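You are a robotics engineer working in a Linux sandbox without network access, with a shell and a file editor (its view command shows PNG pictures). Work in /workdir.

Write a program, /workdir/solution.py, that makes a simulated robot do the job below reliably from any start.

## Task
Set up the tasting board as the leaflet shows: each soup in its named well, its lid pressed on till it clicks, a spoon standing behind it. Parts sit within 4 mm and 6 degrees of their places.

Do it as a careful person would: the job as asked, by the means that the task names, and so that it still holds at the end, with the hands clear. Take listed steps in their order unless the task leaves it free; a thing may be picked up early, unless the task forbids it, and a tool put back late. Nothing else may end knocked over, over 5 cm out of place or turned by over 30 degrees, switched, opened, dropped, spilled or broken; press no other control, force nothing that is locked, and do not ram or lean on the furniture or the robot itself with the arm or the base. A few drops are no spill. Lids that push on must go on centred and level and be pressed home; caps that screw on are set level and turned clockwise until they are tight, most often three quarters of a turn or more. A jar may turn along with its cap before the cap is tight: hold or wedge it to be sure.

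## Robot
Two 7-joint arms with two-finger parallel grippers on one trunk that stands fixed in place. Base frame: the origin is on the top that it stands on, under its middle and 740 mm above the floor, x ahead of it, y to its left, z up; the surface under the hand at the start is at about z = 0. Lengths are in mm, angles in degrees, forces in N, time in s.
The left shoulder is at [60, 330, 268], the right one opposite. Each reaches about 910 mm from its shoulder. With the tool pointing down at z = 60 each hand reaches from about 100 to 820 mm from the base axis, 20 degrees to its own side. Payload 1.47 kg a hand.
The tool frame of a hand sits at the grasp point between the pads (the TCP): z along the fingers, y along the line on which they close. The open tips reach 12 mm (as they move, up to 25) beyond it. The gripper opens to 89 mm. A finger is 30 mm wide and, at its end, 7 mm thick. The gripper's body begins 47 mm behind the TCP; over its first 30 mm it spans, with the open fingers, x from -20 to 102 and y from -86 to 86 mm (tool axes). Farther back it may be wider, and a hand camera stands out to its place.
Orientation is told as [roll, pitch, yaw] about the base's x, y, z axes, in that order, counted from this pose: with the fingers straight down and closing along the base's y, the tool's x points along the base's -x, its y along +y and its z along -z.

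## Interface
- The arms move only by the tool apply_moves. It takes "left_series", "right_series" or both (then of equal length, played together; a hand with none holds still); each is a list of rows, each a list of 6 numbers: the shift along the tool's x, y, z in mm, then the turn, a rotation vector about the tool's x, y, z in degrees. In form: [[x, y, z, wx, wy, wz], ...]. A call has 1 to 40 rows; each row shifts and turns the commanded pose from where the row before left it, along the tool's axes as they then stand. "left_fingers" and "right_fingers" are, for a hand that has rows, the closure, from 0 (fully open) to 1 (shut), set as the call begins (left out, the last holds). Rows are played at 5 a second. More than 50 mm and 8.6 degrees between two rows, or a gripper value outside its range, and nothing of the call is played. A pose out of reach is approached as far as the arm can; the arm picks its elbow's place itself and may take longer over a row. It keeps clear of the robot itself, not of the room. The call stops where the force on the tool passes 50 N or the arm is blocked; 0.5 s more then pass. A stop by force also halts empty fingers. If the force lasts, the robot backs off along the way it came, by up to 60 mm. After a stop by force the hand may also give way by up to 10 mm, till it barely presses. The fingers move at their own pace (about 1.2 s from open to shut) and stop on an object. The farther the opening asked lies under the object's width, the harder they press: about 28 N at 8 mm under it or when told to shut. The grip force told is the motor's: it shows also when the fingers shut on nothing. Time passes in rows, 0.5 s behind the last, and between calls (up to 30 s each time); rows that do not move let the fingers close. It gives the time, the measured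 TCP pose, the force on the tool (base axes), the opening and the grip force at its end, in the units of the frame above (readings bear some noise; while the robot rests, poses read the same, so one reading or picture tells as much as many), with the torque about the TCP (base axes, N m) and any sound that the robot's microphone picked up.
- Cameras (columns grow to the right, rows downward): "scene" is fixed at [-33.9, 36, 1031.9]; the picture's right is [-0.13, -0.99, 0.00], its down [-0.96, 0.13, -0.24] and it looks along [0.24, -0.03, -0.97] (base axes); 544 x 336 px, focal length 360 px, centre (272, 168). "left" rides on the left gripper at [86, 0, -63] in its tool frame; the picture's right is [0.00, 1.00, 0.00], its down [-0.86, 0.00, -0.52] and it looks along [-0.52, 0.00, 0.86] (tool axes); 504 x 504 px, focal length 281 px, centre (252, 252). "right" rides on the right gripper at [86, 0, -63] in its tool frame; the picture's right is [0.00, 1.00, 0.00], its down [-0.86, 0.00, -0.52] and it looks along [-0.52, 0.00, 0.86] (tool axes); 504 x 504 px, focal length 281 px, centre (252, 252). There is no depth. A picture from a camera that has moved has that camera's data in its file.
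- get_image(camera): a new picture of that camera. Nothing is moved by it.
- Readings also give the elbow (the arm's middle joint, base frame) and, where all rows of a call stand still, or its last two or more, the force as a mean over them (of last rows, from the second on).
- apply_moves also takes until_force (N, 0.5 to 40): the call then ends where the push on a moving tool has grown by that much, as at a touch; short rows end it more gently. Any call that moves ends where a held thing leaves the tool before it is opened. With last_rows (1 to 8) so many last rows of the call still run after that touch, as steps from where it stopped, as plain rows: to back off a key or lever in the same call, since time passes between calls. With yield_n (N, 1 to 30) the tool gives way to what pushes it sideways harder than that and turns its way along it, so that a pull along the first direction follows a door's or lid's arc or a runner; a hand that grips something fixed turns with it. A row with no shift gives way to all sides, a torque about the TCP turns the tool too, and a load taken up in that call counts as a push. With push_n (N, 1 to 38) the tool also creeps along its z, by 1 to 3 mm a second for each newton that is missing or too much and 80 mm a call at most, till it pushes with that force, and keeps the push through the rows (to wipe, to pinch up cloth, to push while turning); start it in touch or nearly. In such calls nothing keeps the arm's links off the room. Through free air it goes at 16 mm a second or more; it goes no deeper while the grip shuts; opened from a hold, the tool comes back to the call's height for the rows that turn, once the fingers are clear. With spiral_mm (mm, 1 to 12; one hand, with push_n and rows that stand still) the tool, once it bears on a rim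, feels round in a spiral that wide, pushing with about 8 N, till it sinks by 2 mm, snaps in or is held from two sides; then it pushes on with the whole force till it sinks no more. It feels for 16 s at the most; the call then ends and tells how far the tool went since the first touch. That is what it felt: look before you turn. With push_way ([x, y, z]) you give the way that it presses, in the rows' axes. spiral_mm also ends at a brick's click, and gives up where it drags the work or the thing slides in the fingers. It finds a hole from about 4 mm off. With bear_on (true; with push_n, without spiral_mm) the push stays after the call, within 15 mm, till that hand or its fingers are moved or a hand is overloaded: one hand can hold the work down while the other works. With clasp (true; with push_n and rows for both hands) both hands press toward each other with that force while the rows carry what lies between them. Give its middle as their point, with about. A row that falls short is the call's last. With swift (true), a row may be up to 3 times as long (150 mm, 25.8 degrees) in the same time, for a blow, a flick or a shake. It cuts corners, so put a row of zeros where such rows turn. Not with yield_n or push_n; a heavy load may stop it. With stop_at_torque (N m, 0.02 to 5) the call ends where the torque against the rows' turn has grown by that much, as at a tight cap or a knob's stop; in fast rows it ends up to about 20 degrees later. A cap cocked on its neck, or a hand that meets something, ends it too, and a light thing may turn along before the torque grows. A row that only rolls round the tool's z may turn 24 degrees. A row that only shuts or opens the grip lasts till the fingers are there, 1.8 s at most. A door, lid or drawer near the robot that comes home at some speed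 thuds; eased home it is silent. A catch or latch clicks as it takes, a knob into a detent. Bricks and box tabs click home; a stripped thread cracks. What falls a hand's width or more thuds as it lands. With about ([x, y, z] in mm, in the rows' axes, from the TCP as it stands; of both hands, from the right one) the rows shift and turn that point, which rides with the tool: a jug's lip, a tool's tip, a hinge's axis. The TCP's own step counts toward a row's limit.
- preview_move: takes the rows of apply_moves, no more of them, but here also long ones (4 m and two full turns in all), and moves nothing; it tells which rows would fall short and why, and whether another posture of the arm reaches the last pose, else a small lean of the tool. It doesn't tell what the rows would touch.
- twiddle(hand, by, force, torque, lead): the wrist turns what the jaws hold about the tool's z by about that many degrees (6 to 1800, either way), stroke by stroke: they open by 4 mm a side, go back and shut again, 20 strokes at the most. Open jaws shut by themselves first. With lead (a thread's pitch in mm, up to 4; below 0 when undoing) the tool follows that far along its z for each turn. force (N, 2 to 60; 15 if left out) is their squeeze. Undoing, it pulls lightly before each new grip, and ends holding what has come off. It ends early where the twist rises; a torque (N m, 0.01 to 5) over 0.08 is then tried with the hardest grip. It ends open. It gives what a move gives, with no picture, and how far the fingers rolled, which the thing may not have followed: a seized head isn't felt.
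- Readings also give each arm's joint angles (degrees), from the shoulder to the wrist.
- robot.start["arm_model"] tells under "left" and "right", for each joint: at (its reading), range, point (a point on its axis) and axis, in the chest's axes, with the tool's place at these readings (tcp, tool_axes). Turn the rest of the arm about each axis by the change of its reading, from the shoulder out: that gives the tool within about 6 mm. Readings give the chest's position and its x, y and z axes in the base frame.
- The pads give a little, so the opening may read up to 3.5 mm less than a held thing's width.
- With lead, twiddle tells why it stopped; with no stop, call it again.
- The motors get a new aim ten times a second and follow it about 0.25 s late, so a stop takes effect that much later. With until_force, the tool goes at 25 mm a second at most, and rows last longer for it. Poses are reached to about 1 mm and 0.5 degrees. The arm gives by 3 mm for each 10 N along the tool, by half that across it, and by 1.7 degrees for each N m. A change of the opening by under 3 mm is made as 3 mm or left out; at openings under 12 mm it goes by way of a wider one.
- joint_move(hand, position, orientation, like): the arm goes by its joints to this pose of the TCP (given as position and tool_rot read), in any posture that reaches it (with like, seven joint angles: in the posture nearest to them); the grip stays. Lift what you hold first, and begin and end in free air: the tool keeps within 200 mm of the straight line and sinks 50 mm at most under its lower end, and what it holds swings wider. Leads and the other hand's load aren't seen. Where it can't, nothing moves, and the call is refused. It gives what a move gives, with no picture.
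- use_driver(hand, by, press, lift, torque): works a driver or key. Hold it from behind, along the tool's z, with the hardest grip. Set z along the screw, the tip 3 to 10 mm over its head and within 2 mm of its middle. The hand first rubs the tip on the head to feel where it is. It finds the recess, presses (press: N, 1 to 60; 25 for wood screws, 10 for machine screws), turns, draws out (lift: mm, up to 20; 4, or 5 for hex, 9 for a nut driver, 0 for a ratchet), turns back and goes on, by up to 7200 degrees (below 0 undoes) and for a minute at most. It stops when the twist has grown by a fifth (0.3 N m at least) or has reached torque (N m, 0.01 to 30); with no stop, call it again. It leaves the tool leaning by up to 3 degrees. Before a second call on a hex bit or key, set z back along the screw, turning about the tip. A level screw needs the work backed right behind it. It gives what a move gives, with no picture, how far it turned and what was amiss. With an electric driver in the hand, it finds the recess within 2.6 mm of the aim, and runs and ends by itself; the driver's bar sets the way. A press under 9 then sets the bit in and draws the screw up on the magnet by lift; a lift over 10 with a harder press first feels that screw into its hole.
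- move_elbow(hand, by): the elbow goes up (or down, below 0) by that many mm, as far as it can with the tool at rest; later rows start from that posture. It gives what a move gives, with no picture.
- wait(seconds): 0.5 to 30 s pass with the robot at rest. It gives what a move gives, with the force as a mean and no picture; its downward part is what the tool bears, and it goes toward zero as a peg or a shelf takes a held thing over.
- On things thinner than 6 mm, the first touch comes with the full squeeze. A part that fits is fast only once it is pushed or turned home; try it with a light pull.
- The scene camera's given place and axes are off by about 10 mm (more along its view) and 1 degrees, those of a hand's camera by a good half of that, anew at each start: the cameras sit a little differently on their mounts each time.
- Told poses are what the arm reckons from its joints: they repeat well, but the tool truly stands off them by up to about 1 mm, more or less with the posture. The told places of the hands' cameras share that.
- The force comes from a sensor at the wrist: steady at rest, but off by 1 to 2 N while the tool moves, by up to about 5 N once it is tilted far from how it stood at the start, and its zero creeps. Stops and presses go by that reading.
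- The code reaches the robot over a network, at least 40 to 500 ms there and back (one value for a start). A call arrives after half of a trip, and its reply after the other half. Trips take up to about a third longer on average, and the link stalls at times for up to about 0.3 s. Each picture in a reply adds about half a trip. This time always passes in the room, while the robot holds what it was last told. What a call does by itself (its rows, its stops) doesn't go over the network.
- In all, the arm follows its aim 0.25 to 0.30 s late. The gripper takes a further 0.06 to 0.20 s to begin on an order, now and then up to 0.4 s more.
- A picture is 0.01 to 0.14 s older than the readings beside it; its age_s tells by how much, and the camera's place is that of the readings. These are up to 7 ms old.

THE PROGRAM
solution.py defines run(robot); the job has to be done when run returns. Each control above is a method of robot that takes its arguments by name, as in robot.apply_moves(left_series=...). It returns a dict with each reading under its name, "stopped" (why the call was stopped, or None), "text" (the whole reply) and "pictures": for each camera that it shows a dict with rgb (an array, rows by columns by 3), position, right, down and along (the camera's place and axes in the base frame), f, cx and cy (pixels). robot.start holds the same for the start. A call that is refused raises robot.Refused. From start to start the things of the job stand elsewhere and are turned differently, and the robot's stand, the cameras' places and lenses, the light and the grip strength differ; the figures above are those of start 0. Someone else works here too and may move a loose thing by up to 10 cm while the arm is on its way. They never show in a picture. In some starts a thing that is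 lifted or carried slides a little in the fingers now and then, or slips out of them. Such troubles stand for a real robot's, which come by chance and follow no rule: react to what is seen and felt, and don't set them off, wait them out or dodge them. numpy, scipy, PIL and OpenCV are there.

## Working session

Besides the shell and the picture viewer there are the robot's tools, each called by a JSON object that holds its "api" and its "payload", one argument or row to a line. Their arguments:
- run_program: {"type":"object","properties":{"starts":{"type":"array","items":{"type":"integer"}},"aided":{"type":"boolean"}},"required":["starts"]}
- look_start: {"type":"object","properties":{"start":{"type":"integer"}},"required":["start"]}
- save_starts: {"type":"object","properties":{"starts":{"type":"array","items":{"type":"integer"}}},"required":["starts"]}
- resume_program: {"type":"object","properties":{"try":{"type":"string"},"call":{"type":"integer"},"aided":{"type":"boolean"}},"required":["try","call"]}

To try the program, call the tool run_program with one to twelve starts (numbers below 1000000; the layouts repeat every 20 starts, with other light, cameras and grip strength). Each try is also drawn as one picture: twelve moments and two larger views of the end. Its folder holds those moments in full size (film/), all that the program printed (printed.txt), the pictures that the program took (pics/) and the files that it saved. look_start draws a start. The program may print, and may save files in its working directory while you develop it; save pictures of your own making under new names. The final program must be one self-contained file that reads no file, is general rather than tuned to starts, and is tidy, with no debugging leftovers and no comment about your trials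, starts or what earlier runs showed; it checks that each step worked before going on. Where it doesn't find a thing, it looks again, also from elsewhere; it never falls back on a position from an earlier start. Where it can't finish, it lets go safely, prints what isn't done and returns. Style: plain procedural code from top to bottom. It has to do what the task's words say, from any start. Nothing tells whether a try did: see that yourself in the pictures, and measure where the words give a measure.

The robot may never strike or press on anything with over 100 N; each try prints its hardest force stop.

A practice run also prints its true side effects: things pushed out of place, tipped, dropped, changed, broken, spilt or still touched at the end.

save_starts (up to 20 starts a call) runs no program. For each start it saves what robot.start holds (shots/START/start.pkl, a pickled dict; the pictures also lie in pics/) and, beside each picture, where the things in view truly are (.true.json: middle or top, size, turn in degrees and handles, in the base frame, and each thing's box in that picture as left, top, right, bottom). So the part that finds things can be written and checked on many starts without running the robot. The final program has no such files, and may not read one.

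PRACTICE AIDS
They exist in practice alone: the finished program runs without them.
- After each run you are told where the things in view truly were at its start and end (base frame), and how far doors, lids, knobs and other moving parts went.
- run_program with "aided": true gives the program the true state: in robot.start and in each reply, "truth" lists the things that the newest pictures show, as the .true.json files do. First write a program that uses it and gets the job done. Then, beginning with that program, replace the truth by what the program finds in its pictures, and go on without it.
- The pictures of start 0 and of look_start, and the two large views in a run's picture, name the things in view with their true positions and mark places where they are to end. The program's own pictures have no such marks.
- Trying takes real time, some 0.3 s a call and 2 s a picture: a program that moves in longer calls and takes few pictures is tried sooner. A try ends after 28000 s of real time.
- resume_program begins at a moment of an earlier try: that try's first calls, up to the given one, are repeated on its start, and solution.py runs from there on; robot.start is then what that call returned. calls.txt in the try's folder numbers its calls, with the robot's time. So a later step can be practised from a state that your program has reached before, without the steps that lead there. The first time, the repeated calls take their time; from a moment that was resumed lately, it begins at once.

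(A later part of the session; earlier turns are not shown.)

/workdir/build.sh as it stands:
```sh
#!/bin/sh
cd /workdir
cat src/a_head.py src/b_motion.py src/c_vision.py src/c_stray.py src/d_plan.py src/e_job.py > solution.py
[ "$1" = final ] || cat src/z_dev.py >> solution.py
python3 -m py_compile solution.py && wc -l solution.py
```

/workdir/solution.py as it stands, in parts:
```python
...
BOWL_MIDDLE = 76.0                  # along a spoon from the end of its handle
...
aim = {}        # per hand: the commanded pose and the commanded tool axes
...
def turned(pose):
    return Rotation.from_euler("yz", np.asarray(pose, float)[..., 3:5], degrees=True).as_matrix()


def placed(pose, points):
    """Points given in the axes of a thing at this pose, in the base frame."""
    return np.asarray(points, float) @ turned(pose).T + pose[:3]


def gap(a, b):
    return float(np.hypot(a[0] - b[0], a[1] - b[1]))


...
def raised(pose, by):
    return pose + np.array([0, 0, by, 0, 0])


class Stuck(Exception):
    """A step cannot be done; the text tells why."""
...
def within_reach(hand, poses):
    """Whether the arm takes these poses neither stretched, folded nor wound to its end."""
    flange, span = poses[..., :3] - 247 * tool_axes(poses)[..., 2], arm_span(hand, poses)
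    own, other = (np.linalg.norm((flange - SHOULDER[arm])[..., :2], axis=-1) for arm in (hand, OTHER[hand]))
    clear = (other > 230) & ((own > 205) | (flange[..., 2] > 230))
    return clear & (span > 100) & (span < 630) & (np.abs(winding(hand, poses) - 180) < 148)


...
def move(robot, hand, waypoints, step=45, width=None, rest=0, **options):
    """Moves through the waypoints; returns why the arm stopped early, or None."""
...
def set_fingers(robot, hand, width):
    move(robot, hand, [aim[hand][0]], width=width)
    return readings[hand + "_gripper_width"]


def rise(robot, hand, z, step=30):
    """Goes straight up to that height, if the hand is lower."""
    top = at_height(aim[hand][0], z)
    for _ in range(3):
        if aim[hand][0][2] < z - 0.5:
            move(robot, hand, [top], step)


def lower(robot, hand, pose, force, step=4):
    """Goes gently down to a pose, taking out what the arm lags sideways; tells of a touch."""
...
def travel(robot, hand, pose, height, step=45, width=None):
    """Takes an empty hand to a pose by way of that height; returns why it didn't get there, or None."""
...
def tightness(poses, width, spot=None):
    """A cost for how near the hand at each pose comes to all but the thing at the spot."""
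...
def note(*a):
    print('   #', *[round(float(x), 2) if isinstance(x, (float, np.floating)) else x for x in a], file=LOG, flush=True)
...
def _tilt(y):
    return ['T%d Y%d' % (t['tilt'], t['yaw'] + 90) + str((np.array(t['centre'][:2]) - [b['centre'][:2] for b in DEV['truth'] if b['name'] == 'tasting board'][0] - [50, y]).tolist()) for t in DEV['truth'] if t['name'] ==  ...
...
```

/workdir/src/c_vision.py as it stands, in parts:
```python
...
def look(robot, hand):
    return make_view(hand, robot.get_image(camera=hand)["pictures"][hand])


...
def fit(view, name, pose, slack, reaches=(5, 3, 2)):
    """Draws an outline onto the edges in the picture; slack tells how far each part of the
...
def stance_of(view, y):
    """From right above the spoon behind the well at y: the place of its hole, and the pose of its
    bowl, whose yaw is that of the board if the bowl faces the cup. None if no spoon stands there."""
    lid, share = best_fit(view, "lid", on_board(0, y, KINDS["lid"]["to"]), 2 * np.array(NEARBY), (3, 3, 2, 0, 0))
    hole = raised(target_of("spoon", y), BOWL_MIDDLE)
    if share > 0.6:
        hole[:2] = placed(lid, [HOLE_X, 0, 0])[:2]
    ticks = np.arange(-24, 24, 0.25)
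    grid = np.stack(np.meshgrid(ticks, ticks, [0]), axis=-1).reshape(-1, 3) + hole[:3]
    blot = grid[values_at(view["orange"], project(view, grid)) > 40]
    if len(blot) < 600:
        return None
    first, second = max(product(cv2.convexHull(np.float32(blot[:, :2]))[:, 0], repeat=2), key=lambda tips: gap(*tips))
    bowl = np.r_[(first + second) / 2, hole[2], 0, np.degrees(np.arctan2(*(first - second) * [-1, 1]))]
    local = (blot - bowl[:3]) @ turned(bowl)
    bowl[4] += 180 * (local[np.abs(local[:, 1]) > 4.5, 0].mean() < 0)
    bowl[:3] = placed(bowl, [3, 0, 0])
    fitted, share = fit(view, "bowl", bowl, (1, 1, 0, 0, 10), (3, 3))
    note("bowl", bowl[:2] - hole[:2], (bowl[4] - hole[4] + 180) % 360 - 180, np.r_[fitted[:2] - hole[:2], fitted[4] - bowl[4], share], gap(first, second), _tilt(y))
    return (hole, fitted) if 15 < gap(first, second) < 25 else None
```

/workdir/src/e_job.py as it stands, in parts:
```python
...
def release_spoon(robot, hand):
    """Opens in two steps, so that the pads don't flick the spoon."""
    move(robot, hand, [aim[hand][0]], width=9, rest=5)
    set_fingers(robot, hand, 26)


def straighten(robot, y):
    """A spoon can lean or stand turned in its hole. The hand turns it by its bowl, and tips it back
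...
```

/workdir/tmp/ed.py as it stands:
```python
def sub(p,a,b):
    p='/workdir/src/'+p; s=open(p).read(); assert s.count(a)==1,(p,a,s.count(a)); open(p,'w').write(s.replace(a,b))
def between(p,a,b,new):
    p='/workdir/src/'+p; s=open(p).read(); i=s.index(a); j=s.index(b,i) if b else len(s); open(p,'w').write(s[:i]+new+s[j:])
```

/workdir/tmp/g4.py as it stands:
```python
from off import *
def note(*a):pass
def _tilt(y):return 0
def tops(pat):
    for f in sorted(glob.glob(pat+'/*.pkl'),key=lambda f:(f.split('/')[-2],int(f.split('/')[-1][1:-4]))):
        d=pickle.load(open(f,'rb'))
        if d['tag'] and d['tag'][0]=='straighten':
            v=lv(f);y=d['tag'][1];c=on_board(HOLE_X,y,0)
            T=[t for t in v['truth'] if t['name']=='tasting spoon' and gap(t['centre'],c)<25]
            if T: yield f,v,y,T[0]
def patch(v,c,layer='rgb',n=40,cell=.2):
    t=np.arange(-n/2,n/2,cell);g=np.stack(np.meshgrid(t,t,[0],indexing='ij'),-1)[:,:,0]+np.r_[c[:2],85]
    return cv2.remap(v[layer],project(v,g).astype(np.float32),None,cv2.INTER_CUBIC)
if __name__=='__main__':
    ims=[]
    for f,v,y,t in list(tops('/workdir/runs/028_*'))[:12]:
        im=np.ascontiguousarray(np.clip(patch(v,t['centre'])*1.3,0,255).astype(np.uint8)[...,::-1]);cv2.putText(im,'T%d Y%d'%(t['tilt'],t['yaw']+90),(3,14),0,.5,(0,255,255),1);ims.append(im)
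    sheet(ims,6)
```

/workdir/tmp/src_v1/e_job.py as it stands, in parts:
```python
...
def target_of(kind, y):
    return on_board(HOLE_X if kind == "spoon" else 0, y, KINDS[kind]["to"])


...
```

```bash
cd /workdir && cat src/d_plan.py src/z_dev.py
```

```text
# ---------------------------------------------------------------- choosing grips and ways

def obstacles():
    """What stands on the table, as upright posts (x, y, radius, height)."""
    middle = world["middle"]
    posts = [(*shoulder[:2], 55, 500) for shoulder in SHOULDER.values()] + [(15, 0, 55, 500)]
    posts += [(x, middle[1] + TABLE_HALF + 100, 100, 500) for x in range(0, 800, 50)]
    posts += [(middle[0] + TABLE_BACK + 50, middle[1] + y, 50, 120) for y in range(-TABLE_HALF, TABLE_HALF, 40)]
    posts += [(*placed(world["leaflet"], [x, y, 0])[:2], 12, 1.75 * x + 10)
              for x in range(10, 170, 20) for y in range(-200, 201, 20)]
    posts += [(*on_board(x, y, 0)[:2], 18, BOARD_TOP) for x in (-47, 47) for y in range(-150, 151, 25)]
    posts += [(*cup[:2], 26, cup[2] + 1) for cup in world["cups"].values()]
    posts += [(*lid[:2], 28, lid[2] + 7) for lid in world["lids"]]
    for kind, y in world["done"]:
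        posts.append((*target_of(kind, y)[:2], *{"cup": (26, 54), "lid": (28, 63), "spoon": (9, 100)}[kind]))
    if world["block"] is not None:
        posts += [(*in_block(y)[:2], 26, BLOCK_TOP) for y in BLOCK_YS] + [(*in_block(y)[:2], 9, 97) for y in world["spoons"]]
    return np.array(posts, float)


def target_of(kind, y):
    return on_board(HOLE_X if kind == "spoon" else 0, y, KINDS[kind]["to"])


def hand_points(width, back):
    """Points all over the hand, up to that far behind the TCP, in tool axes."""
    points = np.vstack([list(product(*(np.linspace(low, high, int((high - low) / 28) + 2) for low, high in box.T)))
                        for box in hand_boxes(width)])
    return points[points[:, 2] > -back]


def with_hand(poses, points):
    return np.einsum("nij,pj->npi", tool_axes(poses), points) + poses[:, None, :3]


def tightness(poses, width, spot=None):
    """A cost for how near the hand at each pose comes to all but the thing at the spot."""
    points, posts = with_hand(poses, hand_points(width, 200)), obstacles()
    if spot is not None:
        distances = np.hypot(*(posts[:, :2] - spot[:2]).T)
        posts = posts[(distances > 12) & (distances < 300)]
    least = np.full(len(poses), 30.0)
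    for x, y, radius, height in posts:
        beside, over = np.hypot(points[..., 0] - x, points[..., 1] - y) - radius, points[..., 2] - height
        least = np.minimum(least, np.maximum(beside, over).min(axis=1))
    return 0.1 * (30 - least) ** 2


def mistrust(poses):
    """A cost for poses like those in which a grip has failed."""
    return sum(25 * (np.abs(poses - missed) < [20, 20, 20, 3, 14]).all(axis=1) for missed in world["missed"])


def grip_poses(kind, spot, pitch, yaws):
    """Poses of the hand with a thing at that spot between its fingers."""
    poses = np.array([[*spot[:2], spot[2] + KINDS[kind]["above"], pitch, yaw] for yaw in yaws])
    if kind == "lid":
        poses[:, 2] += 14 * abs(np.sin(np.radians(pitch))) - 24 * (1 - np.cos(np.radians(pitch)))
        poses[:, :3] -= 14 * tool_axes(poses)[..., 2] * [1, 1, 0]
    return poses


def ranked_grips(kind, spots, target):
    """Ways to take one of the things at these spots to the target, the best first: the hand, the
    spot, and the hand's poses at both ends. Upright is best; near a shoulder the hand has to lean."""
    grips, usual = [], "left" if kind == "cup" else "right"
    pitches = {"cup": (0, -8, -16, -24, 12), "lid": (0, -6, -12, -18), "spoon": (0, 10, 20, -10)}[kind]
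    turns = np.arange(-360, 361, 180.0) + 90 if kind == "spoon" else np.arange(-360, 361, 15.0)
    for pitch, hand, spot in product(pitches, SIDE, spots):
        picks, puts = (grip_poses(kind, end, pitch, turns + (kind == "spoon") * end[4]) for end in (spot, target))
        picks = picks[within_reach(hand, picks) & within_reach(hand, raised(picks, 70))]
        puts = puts[within_reach(hand, puts) & within_reach(hand, raised(puts, 60))
                    & (within_reach(hand, puts * [1, 1, 1, 0, 1]) | (kind != "lid"))]
        if not len(picks) or not len(puts):
            continue
        pick_costs, put_costs = (tightness(poses, KINDS[kind]["open"], end) + 0.02 * np.abs(winding(hand, poses) - 140)
                                 for poses, end in ((picks, spot), (puts, target)))
        pick_costs += 0.5 * np.maximum(150 - arm_span(hand, picks), 0) + mistrust(picks)
        swing = puts[None, :, 4] - picks[:, None, 4]
        costs = abs(pitch) + 20 * (hand != usual) + pick_costs[:, None] + put_costs + 0.03 * np.abs(swing)
        if kind == "spoon":
            costs[np.cos(np.radians(swing - target[4] + spot[4])) < 0] = np.inf
        grips += [(row.min(), hand, spot, pick, puts[row.argmin()]) for pick, row in zip(picks, costs) if row.min() < np.inf]
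    return [grip[1:] for grip in sorted(grips, key=lambda grip: grip[0])]


def choose_grip(robot, kind, spots, target):
    """The best grip that the arm can really get to and carry through."""
    grips = ranked_grips(kind, spots, target)
    for count, allowed in ((8, EASY), (40, EASY), (100, CRAMPED)):
        for hand, spot, pick, put in grips[:count]:
            park(robot, OTHER[hand])
            way = way_between(aim[hand][0], raised(pick, 55), 150) + [pick] + way_between(pick, put, 120)
            if can_follow(robot, hand, way, allowed):
                return hand, spot, pick, put
        for hand in SIDE:
            park(robot, hand)
    raise Stuck(f"no hand can take the {kind} to its place")


def low_ways(hand, kind, held, end):
    """Ways for the held thing to the end pose, the best first. They keep it low and over bare
    table, where a fall does least harm, and pass over other things only if need be."""
    start, size, posts = aim[hand][0], KINDS[kind], obstacles()
    underside = held + [0, 0, -size["depth"]] @ tool_axes(end)
    points = np.vstack([underside, hand_points(size["width"], 50)])
    margins = np.r_[size["radius"] + 10, np.full(len(points) - 1, 13)]
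    low, high = np.minimum(start, end)[:2] - 100, np.maximum(start, end)[:2] + 101
    posts = posts[(posts[:, 3] < 200) & (posts[:, :2] > low - 140).all(axis=1) & (posts[:, :2] < high + 140).all(axis=1)]
    ways = []
    for via in product(np.arange(low[0], high[0], 45), np.arange(low[1], high[1], 45)):
        first, second = gap(start, via), gap(via, end)
        corners = np.array([start, np.r_[via, 0, start[3:] + (end - start)[3:] * first / (first + second)], end])
        marks = np.linspace(0, first + second, int(max((first + second) / 16, abs(end[4] - start[4]) / 7)) + 2)
        poses = np.array([np.interp(marks, [0, first, first + second], part) for part in corners.T]).T * [1, 1, 0, 1, 1]
        spread = with_hand(poses, points)
        near = np.hypot(spread[..., :1] - posts[:, 0], spread[..., 1:2] - posts[:, 1]) < posts[:, 2] + margins[:, None]
        floor = CARRY_HEIGHT - spread[:, 0, 2]
        needs = np.clip(np.where(near, posts[:, 3] + 9 - spread[..., 2:], 0).max(axis=(1, 2)), floor, floor + 100)
        poses[:, 2] = (needs - 1.5 * np.maximum(np.abs(marks - marks[:, None]) - 20, 0)).max(axis=1)
        if within_reach(hand, poses[2:-2]).all():
            risk = 1 + (poses[:, 2] - floor) / 10 + 3 * over_board(spread[:, 0], 30)
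            ways.append((risk.mean() * (first + second), np.vstack([poses, end])))
    return [way for _, way in sorted(ways, key=lambda way: way[0])]


def roomiest(robot, hand, poses, costs, width, spot=None):
    """Of these poses, the one that the arm can come down to with most room at least cost, or None."""
    usable = np.flatnonzero(within_reach(hand, poses) & within_reach(hand, raised(poses, 60)))
    usable = usable[np.argsort(costs[usable])[:200]]
    for number in usable[np.argsort(costs[usable] + tightness(poses[usable], width, spot))[:30]]:
        if can_follow(robot, hand, way_between(aim[hand][0], poses[number], 140)):
            return poses[number]
    return None


def free_places(hand, pitch):
    """Poses at that pitch with the hand down on the bare table in front, and what each costs."""
    spots = np.array([(x, world["middle"][1] + y, 0, pitch, 0) for x in range(170, 460, 35) for y in range(-420, 421, 40)], float)
    spots[:, 2] -= with_hand(spots[:1], hand_points(0, 200))[..., 2].min()
    posts = obstacles()
    room = (np.linalg.norm(spots[:, None, :2] - posts[:, :2], axis=2) - posts[:, 2]).min(axis=1) * ~over_board(spots)
    best = np.argsort(-room)[:max(10, (room > 60).sum())]
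    poses = np.array([np.r_[spot[:4], bearing(hand, spot) + SIDE[hand] * turn] for spot in spots[best] for turn in range(60, 301, 30)])
    way, out = (np.linalg.norm(poses[:, :2] - place[:2], axis=1) for place in (aim[hand][0], SHOULDER[hand]))
    costs = 0.05 * way + 0.3 * np.maximum(300 - out, 0) + 0.05 * np.abs(winding(hand, poses) - 180)
    return poses, costs + np.repeat(np.maximum(100 - room[best], 0), 9)


def nearer_hand(spot):
    return "left" if spot[1] > 0 else "right"


def fallen_grips(kind, thing, target):
    """Ways to take a fallen thing across its axis, the best first: the hand, its pose, the pitch
    at which it would then hold the thing upright, and whether it could go straight on to the target.
    Near the ground the pads take the thing with a corner."""
    grips, width = [], 2 * KINDS[kind]["radius"]
    turns = np.array([(0, 0, 0, pitch, thing[4] + turn) for pitch in range(-30, 71, 10) for turn in range(-540, 541, 10)])
    turns = turns[np.abs(tool_axes(turns)[..., 1] @ turned(thing)[:, 2]) < (0.1 if kind == "spoon" else 0.27)]
    axes = tool_axes(turns)
    up = turned(thing)[:, 2] @ axes
    upright = np.degrees(np.arctan2(up[:, 0], -up[:, 2]))
    corner = np.einsum("nij,nj->ni", axes, np.outer(np.sign(turns[:, 3]), [-15, 0, 0]) + [0, 0, 15])
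    points = np.vstack([hand_points(width, 200), hand_points(width + 16, 200)])
    for rank, along in enumerate(FALLEN_GRIPS[kind]):
        poses = np.c_[placed(thing, [0, 0, along]) - (points[:, 2].max() - 15) * axes[..., 2], turns[:, 3:]]
        part = clearance(with_hand(poses, points[points[:, 2] > 0]), 1).min(axis=1) / corner[:, 2]
        poses[:, :3] -= np.clip(part, 0.3, 0.85 if kind == "spoon" else 0.6)[:, None] * corner
        costs = 0.5 * tightness(poses, width + 16, thing) + 0.2 * np.abs(poses[:, 3]) + 60 * np.abs(up[:, 1]) + 5 * rank
        costs += 20 * np.clip(-1.5 - clearance(with_hand(poses, points), 1).min(axis=1), 0, 10) + mistrust(poses)
        if kind != "spoon":
            costs += 0.2 * np.abs(upright) + 2 * np.abs(upright - np.clip(upright, -30, 70))
        for hand in SIDE:
            usable = within_reach(hand, poses) & within_reach(hand, raised(poses, 90))
            extra = 0.03 * np.abs(winding(hand, poses) - 180) + 0.02 * gap(thing, SHOULDER[hand])
            direct = (kind == "spoon" and rank == 0 and hand == nearer_hand(target)) & (np.abs(upright) < 33)
            grips += [(costs[n] + extra[n] - 60 * direct[n], hand, poses[n], upright[n], direct[n]) for n in np.flatnonzero(usable)]
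    return [grip[1:] for grip in sorted(grips, key=lambda grip: grip[0])]




# ---- development wrapper
import pickle, time, traceback
np.set_printoptions(precision=1, suppress=True, linewidth=200)
LOG = open('log.txt', 'w')
DEV = {'n': 0, 'pic': 0, 'el': -999, 'truth': []}
def note(*a):
    print('   #', *[round(float(x), 2) if isinstance(x, (float, np.floating)) else x for x in a], file=LOG, flush=True)
def _near(r, h):
    p = readings[h + '_position']
    T = [t for t in r.get('truth') or [] if gap(t['centre'], p) < 30 and 'board' not in t['name'] and 'block' not in t['name']]
    return ' | '.join(f"{t['name'].split()[0] if 'soup' in t['name'] else t['name'].split()[1]} d{(np.array(t['centre']) - p).round(1).tolist()} z{t['foot_top_z']} yaw{t['yaw']} tilt{t['tilt']}" for t in T)
def _tilt(y):
    return ['T%d Y%d' % (t['tilt'], t['yaw'] + 90) + str((np.array(t['centre'][:2]) - [b['centre'][:2] for b in DEV['truth'] if b['name'] == 'tasting board'][0] - [50, y]).tolist()) for t in DEV['truth'] if t['name'] == 'tasting spoon' and gap(t['centre'], target_of('spoon', y)) < 20]
def _true(kind, p):
    T = [t for t in DEV['truth'] if {'cup': 'soup', 'lid': 'lid', 'spoon': 'tasting spoon'}[kind] in t['name']]
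    return [(np.array(t['centre']) - p[:3], t['tilt']) for t in sorted(T, key=lambda t: gap(t['centre'], p))[:1]]
def _load(robot):
    import json
    cfg = min(json.load(open('/workdir/tmp/resume.json')), key=lambda c: abs(c['t'] - robot.start['t']))
    DEV['cfg'] = cfg; note(cfg, robot.start['t'])
    d = pickle.load(open(cfg['pkl'], 'rb')); world.update(d['world']); mount.update(d['mount']); white.update(d['white'])
    readings.update(pickle.load(open('/workdir/shots/0/start.pkl', 'rb'))); readings.update(robot.start)
    for hand in SIDE: aim[hand] = measured(hand)
class Proxy:
    def __init__(s, robot): s.r = robot; s.start = robot.start; s.Refused = robot.Refused
    def __getattr__(s, name):
        def call(**k):
            r = getattr(s.r, name)(**k); DEV['n'] += 1
            h = k.get('hand') or k.get('camera') or ('left' if 'left_series' in k else 'right')
            if name == 'get_image':
                DEV['pic'] += 1; DEV['truth'] = r.get('truth') or []
                pickle.dump({'pic': r['pictures'][h], 'r': {a: b for a, b in readings.items() if a not in ('pictures', 'arm_model', 'truth')}, 'truth': r.get('truth'), 'mount': dict(mount), 'white': dict(white), 'world': world, 'tag': DEV.get('tag')}, open(f"{h[0]}{DEV['n']:03d}.pkl", 'wb'))
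                print(DEV['n'], h[0], 'PIC', _near(r, h), file=LOG, flush=True)
            elif name == 'preview_move':
                if 'fall short' in r['text']: print(DEV['n'], h[0], 'PREVIEW', r['text'][:150], file=LOG, flush=True)
            elif h + '_position' in r:
                DEV['el'] = max(DEV['el'], r['left_elbow'][1] - world['middle'][1])
                extra = [l[:170] for l in r['text'].split('\n') if not l.startswith(('left_', 'right_', 'chest', 't:', 'left joints', 'right joints', 'stops so', 'head'))]
                extra = ['TOUCH' if 'as much as was asked' in l else l for l in extra]
                print(DEV['n'], h[0], name[:5], {a: (round(b, 2) if isinstance(b, float) else b) for a, b in k.items() if 'series' not in a and a not in ('hand', 'position', 'orientation', 'like')} or '', r[h + '_position'], r[h + '_tool_rot'], 'F', r[h + '_ft_force'], 'w', r[h + '_gripper_width'], 'q', [round(a) for a in r[h + '_joint angles']], 't', r['t'], extra or '', file=LOG, flush=True)
            return r
        return call
def _trace(name, tag=False):
    f = globals()[name]
    def g(*a, **k):
        args = [x for x in a if isinstance(x, (str, int))]
        if tag: DEV['tag'] = (name, *args); print('==', name, *args, file=LOG, flush=True)
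        t0 = time.process_time(); r = f(*a, **k)
        if not tag: note(name, *args, '->', r, 'cpu', time.process_time() - t0)
        return r
    globals()[name] = g
for _n in ('serve', 'survey', 'meet_board', 'leave_cup', 'press_lid', 'set_spoon', 'fetch', 'deliver', 'straighten', 'put_aside', 'hunt', 'lift_fallen'): _trace(_n, True)
for _n in ('choose_grip', 'sight'): _trace(_n)
_run = run
def run(robot):
    try: _run(Proxy(robot))
    except Exception: traceback.print_exc(file=LOG); print(traceback.format_exc()[-400:])
    note('mount', mount, 'elbow-by', DEV['el'], world)
    print('elbow', round(DEV['el']), 'done', len(world['done']))
```

```bash
cd /workdir && cat src/e_job.py
```

```text
# ---------------------------------------------------------------- getting to know the table

def read_labels(view):
    """Sets the camera's white from the label strip and reads which soup each well is for."""
    margins = [(x, y, 0.4) for x in (-56.7, -31.3) for y in range(-150, 151, 10)]
    paper = colour_at(view, placed(world["board"], margins))
    bars = [colour_at(view, placed(world["board"], [(-36.5, y + along, 0.4) for along in range(-30, 31, 5)])) for y in WELL_YS]
    if paper is not None:
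        white[view["hand"]] = paper
        soups = [soup_of(view, bar, 0.7 * paper) for bar in bars if bar is not None]
        if len(set(soups)) == len(WELL_YS):
            world["soups"] = dict(zip(WELL_YS, soups))


def meet_board(robot, hand):
    """Finds the board from above, and learns from closer views how the hand's camera sits."""
    side = SIDE[hand]
    for x, y in ((370, 50), (340, -90), (340, 190), (280, 50)):
        pose = np.array([x, y, 310, 0, 0.0])
        pose[4] = side * max(0, 45 - winding(hand, pose))
        travel(robot, hand, pose, 310)
        wide = look(robot, hand)
        board = find_board(wide, pose, 260, "bare board")
        if board is not None:
            break
    else:
        raise Stuck("the board is nowhere to be seen")
    if "board" not in world:
        world["middle"] = board[:2]
    matches = [(wide, match_edges(wide, "bare board", board, 2))]
    world["board"] = calibrate(hand, matches, board)
    for wound in (50, 130, 210, 90, 170, 250):
        yaw = bearing(hand, world["board"]) + side * wound
        pose = np.r_[on_board(-30, side * 20, 0)[:2] + 40 * turned([0, 0, 0, 0, yaw])[:2, 0], 140, 0, yaw]
        travel(robot, hand, pose, 140)
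        view = look(robot, hand)
        board = find_board(view, world["board"], 30, "bare board")
        if board is not None:
            matches.append((view, match_edges(view, "bare board", board, 2)))
            world["board"] = calibrate(hand, matches, board)
        if len(matches) == 4:
            break
    else:
        raise Stuck("the board cannot be made out from close by")
    for view, _ in matches[::-1]:
        read_labels(view)
    for pose, _ in search(wide, "leaflet", on_board(130, 0, 0), 90, np.arange(-16, 17, 2.0), 3, 6, least=0.9)[:1]:
        world["leaflet"] = pose


def survey(robot, hand, enough, least=1):
    """Looks over the hand's side of the table from one place after another, till enough is known."""
    side, (x, y) = SIDE[hand], world["middle"]
    spots = [(340, 60, 300, 150), (380, 200, 300, 90), (350, 340, 300, 140), (x + 40, 280, 280, 50),
             (x, 60, 280, 20), (290, -40, 250, 190), (290, 180, 220, 200), (330, 380, 220, 90)]
    for count, (ahead, aside, height, yaw) in enumerate(spots, 1):
        pose = np.array([ahead, y + side * aside, height, 0, side * yaw])
        if not within_reach(hand, pose):
            continue
        travel(robot, hand, pose, 200, width=FULL_WIDTH)
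        view = look(robot, hand)
        notice(view, pose, 380)
        if hand == "right" and world["block"] is None:
            world["block"] = find_block(view, pose, 330)
        if count >= least and enough():
            return True
    return False


def spots_of(kind, y):
    """Where the things lie that could serve the well at y."""
    if kind == "cup":
        return [cup for soup, cup in world["cups"].items() if soup == world["soups"][y]]
    if kind == "lid":
        return [lid for lid in world["lids"] if over_board(lid)] or world["lids"]
    return [] if world["block"] is None else [in_block(place) for place in world["spoons"]]


def remember(kind, y, spot):
    if kind == "cup":
        world["cups"][world["soups"][y]] = spot
    elif kind == "lid":
        world["lids"].append(spot)


def forget(kind, spot):
    if kind == "cup":
        world["cups"] = {soup: cup for soup, cup in world["cups"].items() if gap(cup, spot) > 25}
    elif kind == "lid":
        world["lids"] = [lid for lid in world["lids"] if gap(lid, spot) > 25]
    else:
        world["spoons"] = [y for y in world["spoons"] if gap(in_block(y), spot) > 15]


# ---------------------------------------------------------------- fetching

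def sight(view, kind, spot, y):
    """The exact pose of the thing expected at the spot, or None if it isn't there."""
    if kind == "spoon":
        place = min(BLOCK_YS, key=lambda place: gap(in_block(place), spot))
        block, share = fit(view, "block", world["block"], (4, 4, 2, 0, 2), (9, 5, 3, 2))
        world["block"] = at_height(block, BLOCK_TOP) if share > 0.6 else find_block(view, spot, 200)
        return raised(in_block(place), block[2] - BLOCK_TOP) if share > 0.6 else None
    pose, share = best_fit(view, kind, spot, NEARBY, (3, 3, 1.5, 0, 0))
    there = share > 0.55 and (kind == "lid" or soup_in(view, pose) == world["soups"][y])
    if not there:
        forget(kind, spot)
    notice(view, spot, 240)
    return pose if there else None


def holds(hand, kind):
    return KINDS[kind]["shut"] + 2 < readings[hand + "_gripper_width"] < KINDS[kind]["width"] + 4


def fetch(robot, kind, y):
    """Picks up a thing for the well at y. Returns the hand, its pose for setting the thing
    down and the thing's marked point in tool axes, or None if it has to be tried again."""
    size = KINDS[kind]
    for hand in ("left", "right") if kind == "cup" else ("right", "left"):
        if not spots_of(kind, y):
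            survey(robot, hand, lambda: spots_of(kind, y))
    if not spots_of(kind, y):
        raise Stuck(f"no {kind} can be found")
    hand, spot, pick, put = choose_grip(robot, kind, spots_of(kind, y), target_of(kind, y))
    if travel(robot, hand, raised(pick, 55), 150, width=size["open"]):
        world["missed"].append(pick)
        return None
    for height in (55, 35):
        if height < 55:
            move(robot, hand, [raised(pick, height)], 10)
        seen = sight(look(robot, hand), kind, spot, y)
        if seen is None:
            return None
        spot, pick = seen, grip_poses(kind, seen, pick[3], [pick[4] + (seen[4] - spot[4]) * (kind == "spoon")])[0]
    lower(robot, hand, pick, 4)
    grip, axes = measured(hand)
    if grip[2] < pick[2] + 4:
        set_fingers(robot, hand, size["shut"])
    if not holds(hand, kind):
        world["missed"].append(pick)
        set_fingers(robot, hand, size["open"])
        rise(robot, hand, pick[2] + 55)
        return None
    forget(kind, spot)
    return hand, put, (spot[:3] - grip[:3]) @ axes * [1, 0, 1]


# ---------------------------------------------------------------- carrying

def pose_for(point, held, put):
    """The hand's pose, turned as put, that brings the held thing's marked point to a point."""
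    return np.r_[point[:3] - tool_axes(put) @ held, put[3:]]


def carry(robot, hand, kind, held, end):
    """Takes the held thing to the end pose; tells whether it is still in the hand."""
    for _ in range(3):
        here = aim[hand][0]
        if gap(here, end) < 25:
            way = [at_height(here, end[2]), end]
        else:
            ways = (way for way in low_ways(hand, kind, held, end)[:8] if can_follow(robot, hand, np.vstack([way[:-1:3], end])))
            way = next(ways, way_between(here, end, 150))
        if not (move(robot, hand, way[:1], 12) or move(robot, hand, way[1:] if len(way) > 1 else way)) or not holds(hand, kind):
            break
    return holds(hand, kind)


def see_held(view, kind, held, put):
    """Where the held cup or lid now sits in the fingers, and the hand's pose that levels it.
    None if it can't be made out. What it covers in the picture is masked."""
    size, (pose, axes) = KINDS[kind], measured(view["hand"])
    expected = np.r_[pose[:3] + axes @ held, pose[3] - put[3], pose[4]]
    slides = [(0, 0, -down) for down in (0, 4, 8, 12)]
    thing, share = best_fit(view, "cup" if kind == "cup" else "held lid", expected, slides, (3, 2, 3, 5, 0), (7, 4, 3, 2))
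    note("held", kind, (thing[:3] - expected[:3]) @ axes, thing[3], share)
    if share < 0.5:
        return None
    foot = 19 if kind == "cup" else size["radius"] + 1
    hide(view, placed(thing, np.array(circle(size["radius"] + 1, 24, 1) + circle(foot, 24, 1, z=-size["depth"]))[:, :3]))
    return (thing[:3] - pose[:3]) @ axes, np.r_[put[:3], pose[3] - thing[3] if abs(thing[3]) > 2 else put[3], put[4]]


def put_aside(robot, hand, poses, costs):
    """Sets what the hand holds down on the table, in the best of these poses."""
    width = readings[hand + "_gripper_width"]
    down = roomiest(robot, hand, poses, costs, width + 20)
    if down is None:
        down = at_height(aim[hand][0], poses[0, 2])
    else:
        move(robot, hand, way_between(aim[hand][0], at_height(down, 90), 120), 30)
    if readings[hand + "_gripper_width"] > width - 3:
        lower(robot, hand, down, 3)
    set_fingers(robot, hand, max(width + 22, 30))


def deliver(robot, hand, kind, y, put, held):
    """Carries the held thing to its place and sets it there; tells whether it sits as it should."""
    mark, height = {"cup": ("well", BOARD_TOP), "lid": ("cup", KINDS["cup"]["to"]), "spoon": ("hole", BOARD_TOP)}[kind]
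    for _ in range(4):
        if not carry(robot, hand, kind, held, pose_for(raised(target_of(kind, y), 38), held, put)):
            return False
        view = look(robot, hand)
        if kind != "spoon":
            seen = see_held(view, kind, held, put)
            if seen is None:
                break
            held, put = seen
        place, share = best_fit(view, mark, at_height(target_of(kind, y), height), NEARBY, (3, 3, 1.5 * (kind != "spoon"), 0, 0))
        note("mark", place - at_height(target_of(kind, y), height), share)
        if share < 0.45:
            rise(robot, hand, 220, 20)
            board = find_board(look(robot, hand), world["board"], 150)
            if board is not None:
                put[4] += board[4] - world["board"][4]
                world["board"] = at_height(board, BOARD_TOP)
        elif kind == "spoon":
            return set_spoon(robot, hand, y, put, held, place)
        else:
            place = raised(place, KINDS[kind]["to"] - height)
            seat = pose_for(place, held, put)
            move(robot, hand, [raised(seat, 22)], 10)
            lower(robot, hand, raised(seat, -6), 3)
            note("seat", measured(hand)[0] - seat)
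            if measured(hand)[0][2] < seat[2] + 4:
                return leave_cup(robot, hand, y, place) if kind == "cup" else press_lid(robot, hand, place)
    put_aside(robot, hand, *free_places(hand, put[3]))
    return False


# ---------------------------------------------------------------- setting down

def leave_cup(robot, hand, y, rim):
    """Lets go of the cup; tells whether the right soup stands in the well."""
    set_fingers(robot, hand, 64)
    rise(robot, hand, rim[2] + 60)
    view = look(robot, hand)
    cup, share = best_fit(view, "cup", rim, NEARBY, (3, 3, 3, 0, 0))
    note("cup", cup - rim, share)
    return share > 0.55 and gap(cup, rim) < 3 and cup[2] < rim[2] + 5 and soup_in(view, cup) == world["soups"][y]


def press_lid(robot, hand, flange):
    """Lets go of the lid, sees that it is centred, and presses on its flange till it clicks."""
    told = len(replies)
    set_fingers(robot, hand, 44)
    rise(robot, hand, flange[2] + 60)
    lid, share = best_fit(look(robot, hand), "lid", flange, NEARBY, (3, 3, 3, 0, 0))
    note("lid", lid - flange, share)
    if share < 0.55 or gap(lid, flange) > 2.5 or lid[2] > flange[2] + 3.5:
        return False
    upright = np.r_[0, aim[hand][0][4]]
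    if abs(aim[hand][0][3]) > 1:
        move(robot, hand, [np.r_[raised(lid, 60)[:3], upright]], 20)
        lid = best_fit(look(robot, hand), "lid", lid, NEARBY, (3, 3, 3, 0, 0))[0]
    over = np.r_[lid[:3], upright]
    move(robot, hand, [raised(over, 42)], 10)
    lower(robot, hand, raised(over, 18), 4)
    note("touch", measured(hand)[0] - over)
    touch = aim[hand][0]
    for force in (12, 20, 27, 33, 38):
        move(robot, hand, [touch], rest=5, push_n=force)
        if clicked(told):
            break
    rise(robot, hand, touch[2] + 30, 15)
    aim[hand] = measured(hand)
    return clicked(told)


def clicked(since):
    sounds = [line for text in replies[since:] for line in text.splitlines() if line.startswith("heard")]
    return any("snap" in sound or "click" in sound for sound in sounds)


def set_spoon(robot, hand, y, put, held, hole):
    """Rests the spoon's end on the board beside the hole, where the picture shows exactly how far
    apart the two are, and then lowers it in."""
    beside = placed(hole, [-9, 0, 0])
    for _ in range(4):
        rest = pose_for(beside, held, put)
        move(robot, hand, [raised(rest, 22)], 10)
        if not lower(robot, hand, raised(rest, -8), 2.5, 2) or not holds(hand, "spoon"):
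            break
        view, (touch, axes) = look(robot, hand), measured(hand)
        tip = np.r_[(touch[:3] + axes @ held)[:2], BOARD_TOP + TIP_ROUNDING[2], 0, touch[4]]
        tip, tip_share = best_fit(view, "tip", tip, NEARBY, (4, 3, 0, 0, 0))
        tip = placed(tip, -TIP_ROUNDING)
        hole, share = best_fit(view, "hole", hole, NEARBY, (3, 3, 0, 0, 0))
        note("tip", (tip[:3] - touch[:3]) @ axes - held, tip_share, "hole", hole[:2] - tip[:2], share)
        if tip_share > 0.5:
            held = (tip[:3] - touch[:3]) @ axes
        entry = pose_for(hole, held, put)
        move(robot, hand, [raised(aim[hand][0], 4), raised(entry, 4)], 4)
        lower(robot, hand, raised(entry, 1.5), 2.5)
        lower(robot, hand, raised(entry, -18), 2.5, 2)
        note("seat", measured(hand)[0] - entry)
        if measured(hand)[0][2] < entry[2] - 6:
            release_spoon(robot, hand)
            rise(robot, hand, entry[2] + 42)
            view = look(robot, hand)
            return values_at(view["orange"], project(view, hole[:3] + np.outer(range(4, 16, 2), [0, 0, 1]))).mean() > 15
        rise(robot, hand, entry[2] + 22)
    if holds(hand, "spoon"):
        put_aside(robot, hand, *free_places(hand, put[3]))
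    return False


def release_spoon(robot, hand):
    """Opens in two steps, so that the pads don't flick the spoon."""
    move(robot, hand, [aim[hand][0]], width=9, rest=5)
    set_fingers(robot, hand, 26)


def straighten(robot, y):
    """A spoon can lean or stand turned in its hole. The hand turns it by its bowl, and tips it back
    upright with fingers that close round the bowl without gripping. Tells whether it stands straight."""
    top = raised(target_of("spoon", y), BOWL_MIDDLE + 10)
    hand, across = best_turn(top, (90, 270), 36)
    axis = 0
    for count in range(10):
        travel(robot, hand, np.r_[placed(across, [80, 0, 0])[:2], 150, 0, across[4]], 150, width=36)
        seen = stance_of(look(robot, hand), y)
        if seen is None:
            return False
        hole, bowl = seen
        lean, twist = ((bowl[:3] - hole[:3]) @ turned(hole))[:2], bowl[4] - hole[4]
        if np.hypot(*lean) < 4.3 and abs(twist) < 4 or count == 9:
            return np.hypot(*lean) < 6 and abs(twist) < 6
        if abs(twist) >= 4 and (count < 6 or abs(twist) > 6):
            grip = np.r_[hole[:2], top[2] - 10, 0, across[4] + twist]
            travel(robot, hand, raised(grip, 46), 150, width=36)
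            lower(robot, hand, grip, 3)
            set_fingers(robot, hand, 0)
            move(robot, hand, [aim[hand][0] - [0, 0, 0, 0, twist]], rest=2)
            release_spoon(robot, hand)
        else:
            axis = 1 - axis if min(abs(lean)) > 2 else np.argmax(abs(lean))
            turn, wide, narrow = (best_turn(top, (0, 180), 46, [hand])[1], 46, 21) if axis else (across, 36, 7)
            around = np.r_[hole[:2] - 0.25 * lean[axis] * turned(hole)[:2, axis], turn[2:]]
            travel(robot, hand, raised(around, 36), 150, width=wide)
            lower(robot, hand, around, 3)
            set_fingers(robot, hand, narrow + 8)
            move(robot, hand, [aim[hand][0]], width=narrow, rest=5)
            set_fingers(robot, hand, wide)
        rise(robot, hand, 150)


def best_turn(spot, turns, width, hands=("right", "left")):
    """A hand, and its pose at the spot with one of these turns from the spot's yaw, that has most room."""
    choices = []
    for hand, pitch in product(hands, (0, 8, 16)):
        poses = np.array([[*spot[:3], pitch, spot[4] + turn + full] for turn in turns for full in (-720, -360, 0, 360)])
        poses = poses[within_reach(hand, poses) & within_reach(hand, raised(poses, 55))]
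        if len(poses):
            costs = tightness(poses, width, spot) + pitch + 20 * hands.index(hand) + 0.01 * np.abs(poses[:, 4] - aim[hand][0][4])
            choices.append((costs.min(), hand, poses[costs.argmin()]))
    if not choices:
        raise Stuck("no hand gets there")
    return min(choices, key=lambda choice: choice[0])[1:]


# ---------------------------------------------------------------- when a thing has gone astray

def views_round(robot, hand, spot, height):
    """Pictures of a spot from all round it."""
    views, middle = [], world["middle"]
    over = np.array([np.clip(spot[0], 230, middle[0] + 70), np.clip(spot[1] - middle[1], -400, 400) + middle[1], height, 0, 0])
    for turn in (55, 140, 225, 305)[::1 if winding(hand, aim[hand][0]) < 180 else -1]:
        over[4] = bearing(hand, over) + SIDE[hand] * turn
        if within_reach(hand, over) and not travel(robot, hand, over.copy(), height, width=FULL_WIDTH):
            views.append(look(robot, hand))
    return views


def hunt(robot, kind, y, first):
    """Looks for the thing that has gone astray, from the first place outward. Notes it if it stands
    upright; else gives its pose."""
    known = [target_of(kind, well) for well in WELL_YS if (kind, well) in world["done"]]
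    known += list(world["cups"].values()) if kind == "cup" else spots_of(kind, y)
    others = [placed(pose, [0, 0, SHAPES[kind][0]]) for pose in known]
    places = [np.array([x, world["middle"][1] + aside]) for x in (220, world["middle"][0] + 60) for aside in range(-400, 401, 200)]
    for place in [first] + sorted(places, key=lambda place: gap(place, first)):
        hands = [hand for hand in SIDE if 200 < gap(place, SHOULDER[hand]) < 620] or list(SIDE)
        hand = min(hands, key=lambda hand: gap(place, aim[hand][0]))
        views = views_round(robot, hand, place, 180)
        middle = locate(views, kind, place, 140, others) if len(views) > 1 else None
        if middle is not None:
            middle = locate(views_round(robot, hand, middle, 135) or views, kind, middle, 24, others)
        if middle is None:
            continue
        thing = np.r_[placed(middle, [0, 0, -SHAPES[kind][0]]), middle[3:]]
        note("TRUE", _true(kind, middle))
        if kind == "spoon" or thing[3] > 14:
            return thing
        remember(kind, y, thing * [1, 1, 1, 0, 0])
        return None
    raise Stuck(f"the {kind} that went astray cannot be found")


def lift_fallen(robot, kind, y, thing):
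    """Picks up a fallen thing with a leaning hand, and turns the hand to right it. A cup or lid is
    then stood on the table. A spoon is kept as in fetch; if it lay where the hand couldn't lean
    enough, it is laid down again where there is room."""
    width, target = 2 * KINDS[kind]["radius"], target_of(kind, y)
    for hand, pick, upright, direct in fallen_grips(kind, thing, target)[:60]:
        park(robot, OTHER[hand])
        if can_follow(robot, hand, way_between(aim[hand][0], raised(pick, 70), 150) + [pick]):
            break
    else:
        raise Stuck(f"no hand can get at the fallen {kind}")
    note("fallen grip", hand, pick, upright)
    travel(robot, hand, raised(pick, 70), 150, width=width + 16)
    move(robot, hand, [raised(pick, 30)], 10)
    if lower(robot, hand, raised(pick, -2), 3, 2):
        rise(robot, hand, aim[hand][0][2] + 0.8)
    gripped = aim[hand][0][2] < pick[2] + 8 and abs(set_fingers(robot, hand, width - 9) - width + 1) < 4.5
    grip, axes = measured(hand)
    if not gripped:
        world["missed"].append(pick)
        set_fingers(robot, hand, width + 16)
        return hand, None, None
    away = placed(thing, [0, 0, SHAPES[kind][0]])[:2] - np.array([on_board(0, well, 0)[:2] for well in WELL_YS])
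    away = min(away, key=np.linalg.norm)
    move(robot, hand, [aim[hand][0] + np.r_[12 * away / np.linalg.norm(away), 20, 0, 0]], 5)
    rise(robot, hand, pick[2] + 60, 15)
    if direct:
        held, turns = (thing[:3] - grip[:3]) @ axes * [1, 0, 1], np.arange(-360, 361, 10)
        puts = np.array([pose_for(target, held, [0, 0, 0, upright, target[4] + turn]) for turn in turns])
        put = roomiest(robot, hand, puts, np.abs((turns + 90) % 180 - 90), 26, target)
        if put is not None:
            move(robot, hand, [np.r_[aim[hand][0][:2], 140, upright, pick[4]]], 20)
            return hand, put, held
    if kind == "spoon":
        poses, costs = free_places(hand, upright - 90 * np.sign(upright))
        taker, takes = nearer_hand(target), poses * [1, 1, 0, 0, 1] + [0, 0, 22, 70, 180 * (upright > 0)]
        takes[:, 4] -= SIDE[taker] * 360 * (winding(taker, takes) // 360)
        unfit = ~within_reach(taker, takes) | (np.linalg.norm(poses[:, :2] - pick[:2], axis=1) < 40)
        put_aside(robot, hand, poses, costs + 2 * tightness(takes, 22) + 0.2 * np.abs(winding(taker, takes) - 180) + 500 * unfit)
    else:
        put_aside(robot, hand, *free_places(hand, np.clip(upright, -30, 70)))
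    return hand, None, None


def serve(robot, kind, y):
    """Brings one thing to its place at the well at y, trying again where a step fails."""
    fallen = None
    for _ in range(12):
        fetched = fetch(robot, kind, y) if fallen is None else lift_fallen(robot, kind, y, fallen)
        if fetched is None:
            continue
        hand, put, held = fetched
        if put is not None and deliver(robot, hand, kind, y, put, held):
            return
        last = aim[hand][0]
        set_fingers(robot, hand, max(readings[hand + "_gripper_width"], KINDS[kind]["open"]))
        rise(robot, hand, 180)
        fallen = hunt(robot, kind, y, last)
        if fallen is not None and fallen[3] < 25 and kind == "spoon" and gap(fallen, target_of(kind, y)) < 12:
            return
    raise Stuck(f"the {kind} would not go into its place")


def run(robot):
    readings.update(robot.start)
    world.update(middle=np.array([370.0, 0]), cups={}, lids=[], block=None, spoons=list(BLOCK_YS), done=[], missed=[])
    for hand in SIDE:
        aim[hand], mount[hand], white[hand] = measured(hand), np.zeros(6), np.full(3, 220.0)
    meet_board(robot, "right")
    survey(robot, "right", lambda: len(world["lids"]) >= 4 and world["block"] is not None, least=2)
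    meet_board(robot, "left")
    survey(robot, "left", lambda: len(world["cups"]) >= 4, least=2)
    for kind, y in product(KINDS, WELL_YS):
        try:
            if kind != "lid" or ("cup", y) in world["done"]:
                serve(robot, kind, y)
                world["done"].append((kind, y))
        except Stuck as why:
            note("STUCK", why)
    for y in WELL_YS:
        if ("spoon", y) in world["done"]:
            note("STRAIGHT", y, straighten(robot, y))
    for hand in SIDE:
        park(robot, hand)
```

```bash
cd /workdir && cat tmp/x4.py tmp/g5.py tmp/res.py; cat tmp/x3.py; ls runs | tail -30; cat tmp/nt2.sh
```

```text
def _exp(robot):
    _load(robot)
    world['done'] = list(product(KINDS, WELL_YS))
    for y in WELL_YS: note('STRAIGHT', y, straighten(robot, y))
_run = _exp
import sys
from g4 import *
import g4,off
off.note=lambda *a:print(*[np.round(x,2) if not isinstance(x,str) else x for x in a[1:5]],end=' ');off._tilt=lambda y:0
for f,v,y,t in tops(sys.argv[1]):
    s=stance_of(v,y);B=[b for b in v['truth'] if b['name']=='tasting board'][0]
    print('| T%d Y%d'%(t['tilt'],t['yaw']+90),np.array(t['centre'][:2])-B['centre'][:2]-[50,y])
# res.py run "marker" "kw" : registers a resume point (keyed by robot time); prints the call number
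import sys,re,json,os
run,mark=sys.argv[1:3];n=0;pk=None
L=open(run+'/log.txt').read().split('\n')
i=[k for k,l in enumerate(L) if l.startswith(mark)][0]
for l in L[:i]:
    m=re.match(r'(\d+) ([lr]) (\w+)',l)
    if m: n=int(m[1])
for l in L[i:]:
    m=re.match(r'(\d+) ([lr]) PIC',l)
    if m: pk=f'/workdir/{run}/{m[2]}{int(m[1]):03d}.pkl';break
C=open(run+'/calls.txt').read().strip().split('\n')
last=max(int(m[1]) for m in (re.match(r'(\d+) ([lr]) (\w+)',l) for l in L) if m)
n+=len(C)-last
t=float(C[n-1].split()[1])
cfg=dict(pkl=pk,t=t,**eval('dict(%s)'%(sys.argv[3] if len(sys.argv)>3 else '')))
F='/workdir/tmp/resume.json';all_=[c for c in (json.load(open(F)) if os.path.exists(F) else []) if c['pkl']!=pk]
json.dump(all_+[cfg],open(F,'w'));print(run.split('/')[-1],n,cfg)


# ---- experiment: let go once per thing on the way, then let the program recover
_carry = carry
def carry(robot, hand, kind, held, end):
    if DEV.get('drop'):
        DEV['drop'] = False
        way = low_ways(hand, kind, held, end)[0]
        near = np.flatnonzero(over_board(way, 25))[0]
        cut = DEV['rng'].integers(max(near - 2, 2), len(way) - 1)
        move(robot, hand, way[:1], 12); move(robot, hand, way[1:cut])
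        move(robot, hand, way[cut:cut + 4], width=KINDS[kind]['width'] + 6)
        set_fingers(robot, hand, KINDS[kind]['shut'])
        note('LET GO')
        return holds(hand, kind)
    return _carry(robot, hand, kind, held, end)
def _exp(robot):
    _load(robot); cfg = DEV['cfg']
    DEV['rng'] = np.random.default_rng(cfg['seed'])
    kind = cfg['kind']
    for y in WELL_YS[:cfg.get('n', 4)]:
        DEV['drop'] = True
        try:
            serve(robot, kind, y); world['done'].append((kind, y))
        except Stuck as why: note('STUCK', why); print('STUCK', why)
    if kind == 'spoon':
        for y in WELL_YS:
            if ('spoon', y) in world['done']: note('STRAIGHT', y, straighten(robot, y))
_run = _exp
012_start6
012_start7
012_start8
013_start2
013_start6
014_start3
015_start10
015_start13
015_start17
015_start3
015_start6
015_start9
016_start0
016_start10
016_start13
016_start15
016_start17
016_start6
017_start10
018_start6
019_start17
020_start15
021_start0
022_start10
023_start15
024_start10
025_start10
026_start15
027_start15
028_start15
#!/bin/sh
sh /workdir/tmp/nt.sh $1 5000 | sed 's/| located [^|]*| located/| loc/g; s/| mark [^|]*//g; s/(\[/[/g; s/\])/]/g; s/\. / /g; s/\.\]/]/g' | cut -c1-${2:-900}
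```

View /workdir/start0/pics/000_scene.png

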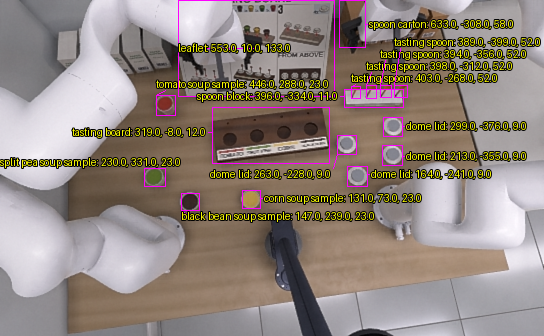

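```bash
cd /workdir && cat > tmp/e1.py <<'EOF'
import sys; sys.path.insert(0,'tmp'); from ed import *
between('e_job.py','def straighten(robot, y):','# ---------------------------------------------------------------- when a thing has gone astray','''def straighten(robot, y):
    """A spoon can lean or stand turned in its hole. The hand turns it by its bowl, and tips it back
    upright with fingers that close round the bowl without gripping. Tells whether it stands straight."""
    top = raised(target_of("spoon", y), BOWL_MIDDLE + 10)
    hand, across = best_turn(top, (90, 270), 36)
    axis = 0
    for count in range(13):
        travel(robot, hand, np.r_[placed(across, [80, 0, 0])[:2], 150, 0, across[4]], 150, width=36)
        seen = stance_of(look(robot, hand), y)
        if seen is None:
            return False
        hole, bowl = seen
        lean, twist = ((bowl[:3] - hole[:3]) @ turned(hole))[:2], (bowl[4] - hole[4] + 180) % 360 - 180
        upright, skew = np.hypot(*lean) < 4.3, (twist + 90) % 180 - 90
        twist = twist if upright and count < 8 else skew
        note("stance", lean, twist, _tilt(y))
        if upright and abs(twist) < 4 or count == 12:
            return np.hypot(*lean) < 6 and abs(twist) < 6
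        if upright or abs(twist) > 20:
            swing = -np.clip(twist, -95, 95)
            grip = best_turn(np.r_[hole[:3], 0, bowl[4]], (90, 270), 36, [hand], swing)[1]
            travel(robot, hand, raised(grip, 46), 150, width=36)
            lower(robot, hand, grip, 3)
            set_fingers(robot, hand, 0)
            move(robot, hand, [aim[hand][0] + [0, 0, 0, 0, swing]], rest=2)
            release_spoon(robot, hand)
        else:
            axis = 1 - axis if min(abs(lean)) > 2 else np.argmax(abs(lean))
            turn, wide, narrow = (best_turn(top, (0, 180), 46, [hand])[1], 46, 21) if axis else (across, 36, 7)
            around = np.r_[hole[:2] - 0.25 * lean[axis] * turned(hole)[:2, axis], turn[2:]]
            travel(robot, hand, raised(around, 36), 150, width=wide)
            lower(robot, hand, around, 3)
            set_fingers(robot, hand, narrow + 8)
            move(robot, hand, [aim[hand][0]], width=narrow, rest=5)
            set_fingers(robot, hand, wide)
        rise(robot, hand, 150)


def best_turn(spot, turns, width, hands=("right", "left"), swing=0):
    """A hand, and its pose at the spot with one of these turns from the spot's yaw, that has most
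    room and can swing on by that much."""
    choices = []
    for hand, pitch in product(hands, (0, 8, 16)):
        poses = np.array([[*spot[:3], pitch, spot[4] + turn + full] for turn in turns for full in range(-720, 721, 360)])
        poses = poses[within_reach(hand, poses) & within_reach(hand, raised(poses, 55) + [0, 0, 0, 0, swing])]
        if len(poses):
            costs = tightness(poses, width, spot) + pitch + 20 * hands.index(hand) + 0.01 * np.abs(poses[:, 4] - aim[hand][0][4])
            choices.append((costs.min(), hand, poses[costs.argmin()]))
    if not choices:
        raise Stuck("no hand gets there")
    return min(choices, key=lambda choice: choice[0])[1:]


''')
sub('c_vision.py','''    fitted, share = fit(view, "bowl", bowl, (1, 1, 0, 0, 10), (3, 3))
    note("bowl", bowl[:2] - hole[:2], (bowl[4] - hole[4] + 180) % 360 - 180, np.r_[fitted[:2] - hole[:2], fitted[4] - bowl[4], share], gap(first, second), _tilt(y))
    return (hole, fitted) if 15 < gap(first, second) < 25 else None''','''    return (hole, fit(view, "bowl", bowl, (1, 1, 0, 0, 10), (3, 3))[0]) if 13 < gap(first, second) < 28 else None''')
EOF
python3 tmp/e1.py && ./build.sh && cat tmp/x4.py >> solution.py; cat tmp/ed.py
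```

```text
1394 solution.py
def sub(p,a,b):
    p='/workdir/src/'+p; s=open(p).read(); assert s.count(a)==1,(p,a,s.count(a)); open(p,'w').write(s.replace(a,b))
def between(p,a,b,new):
    p='/workdir/src/'+p; s=open(p).read(); i=s.index(a); j=s.index(b,i) if b else len(s); open(p,'w').write(s[:i]+new+s[j:])
```

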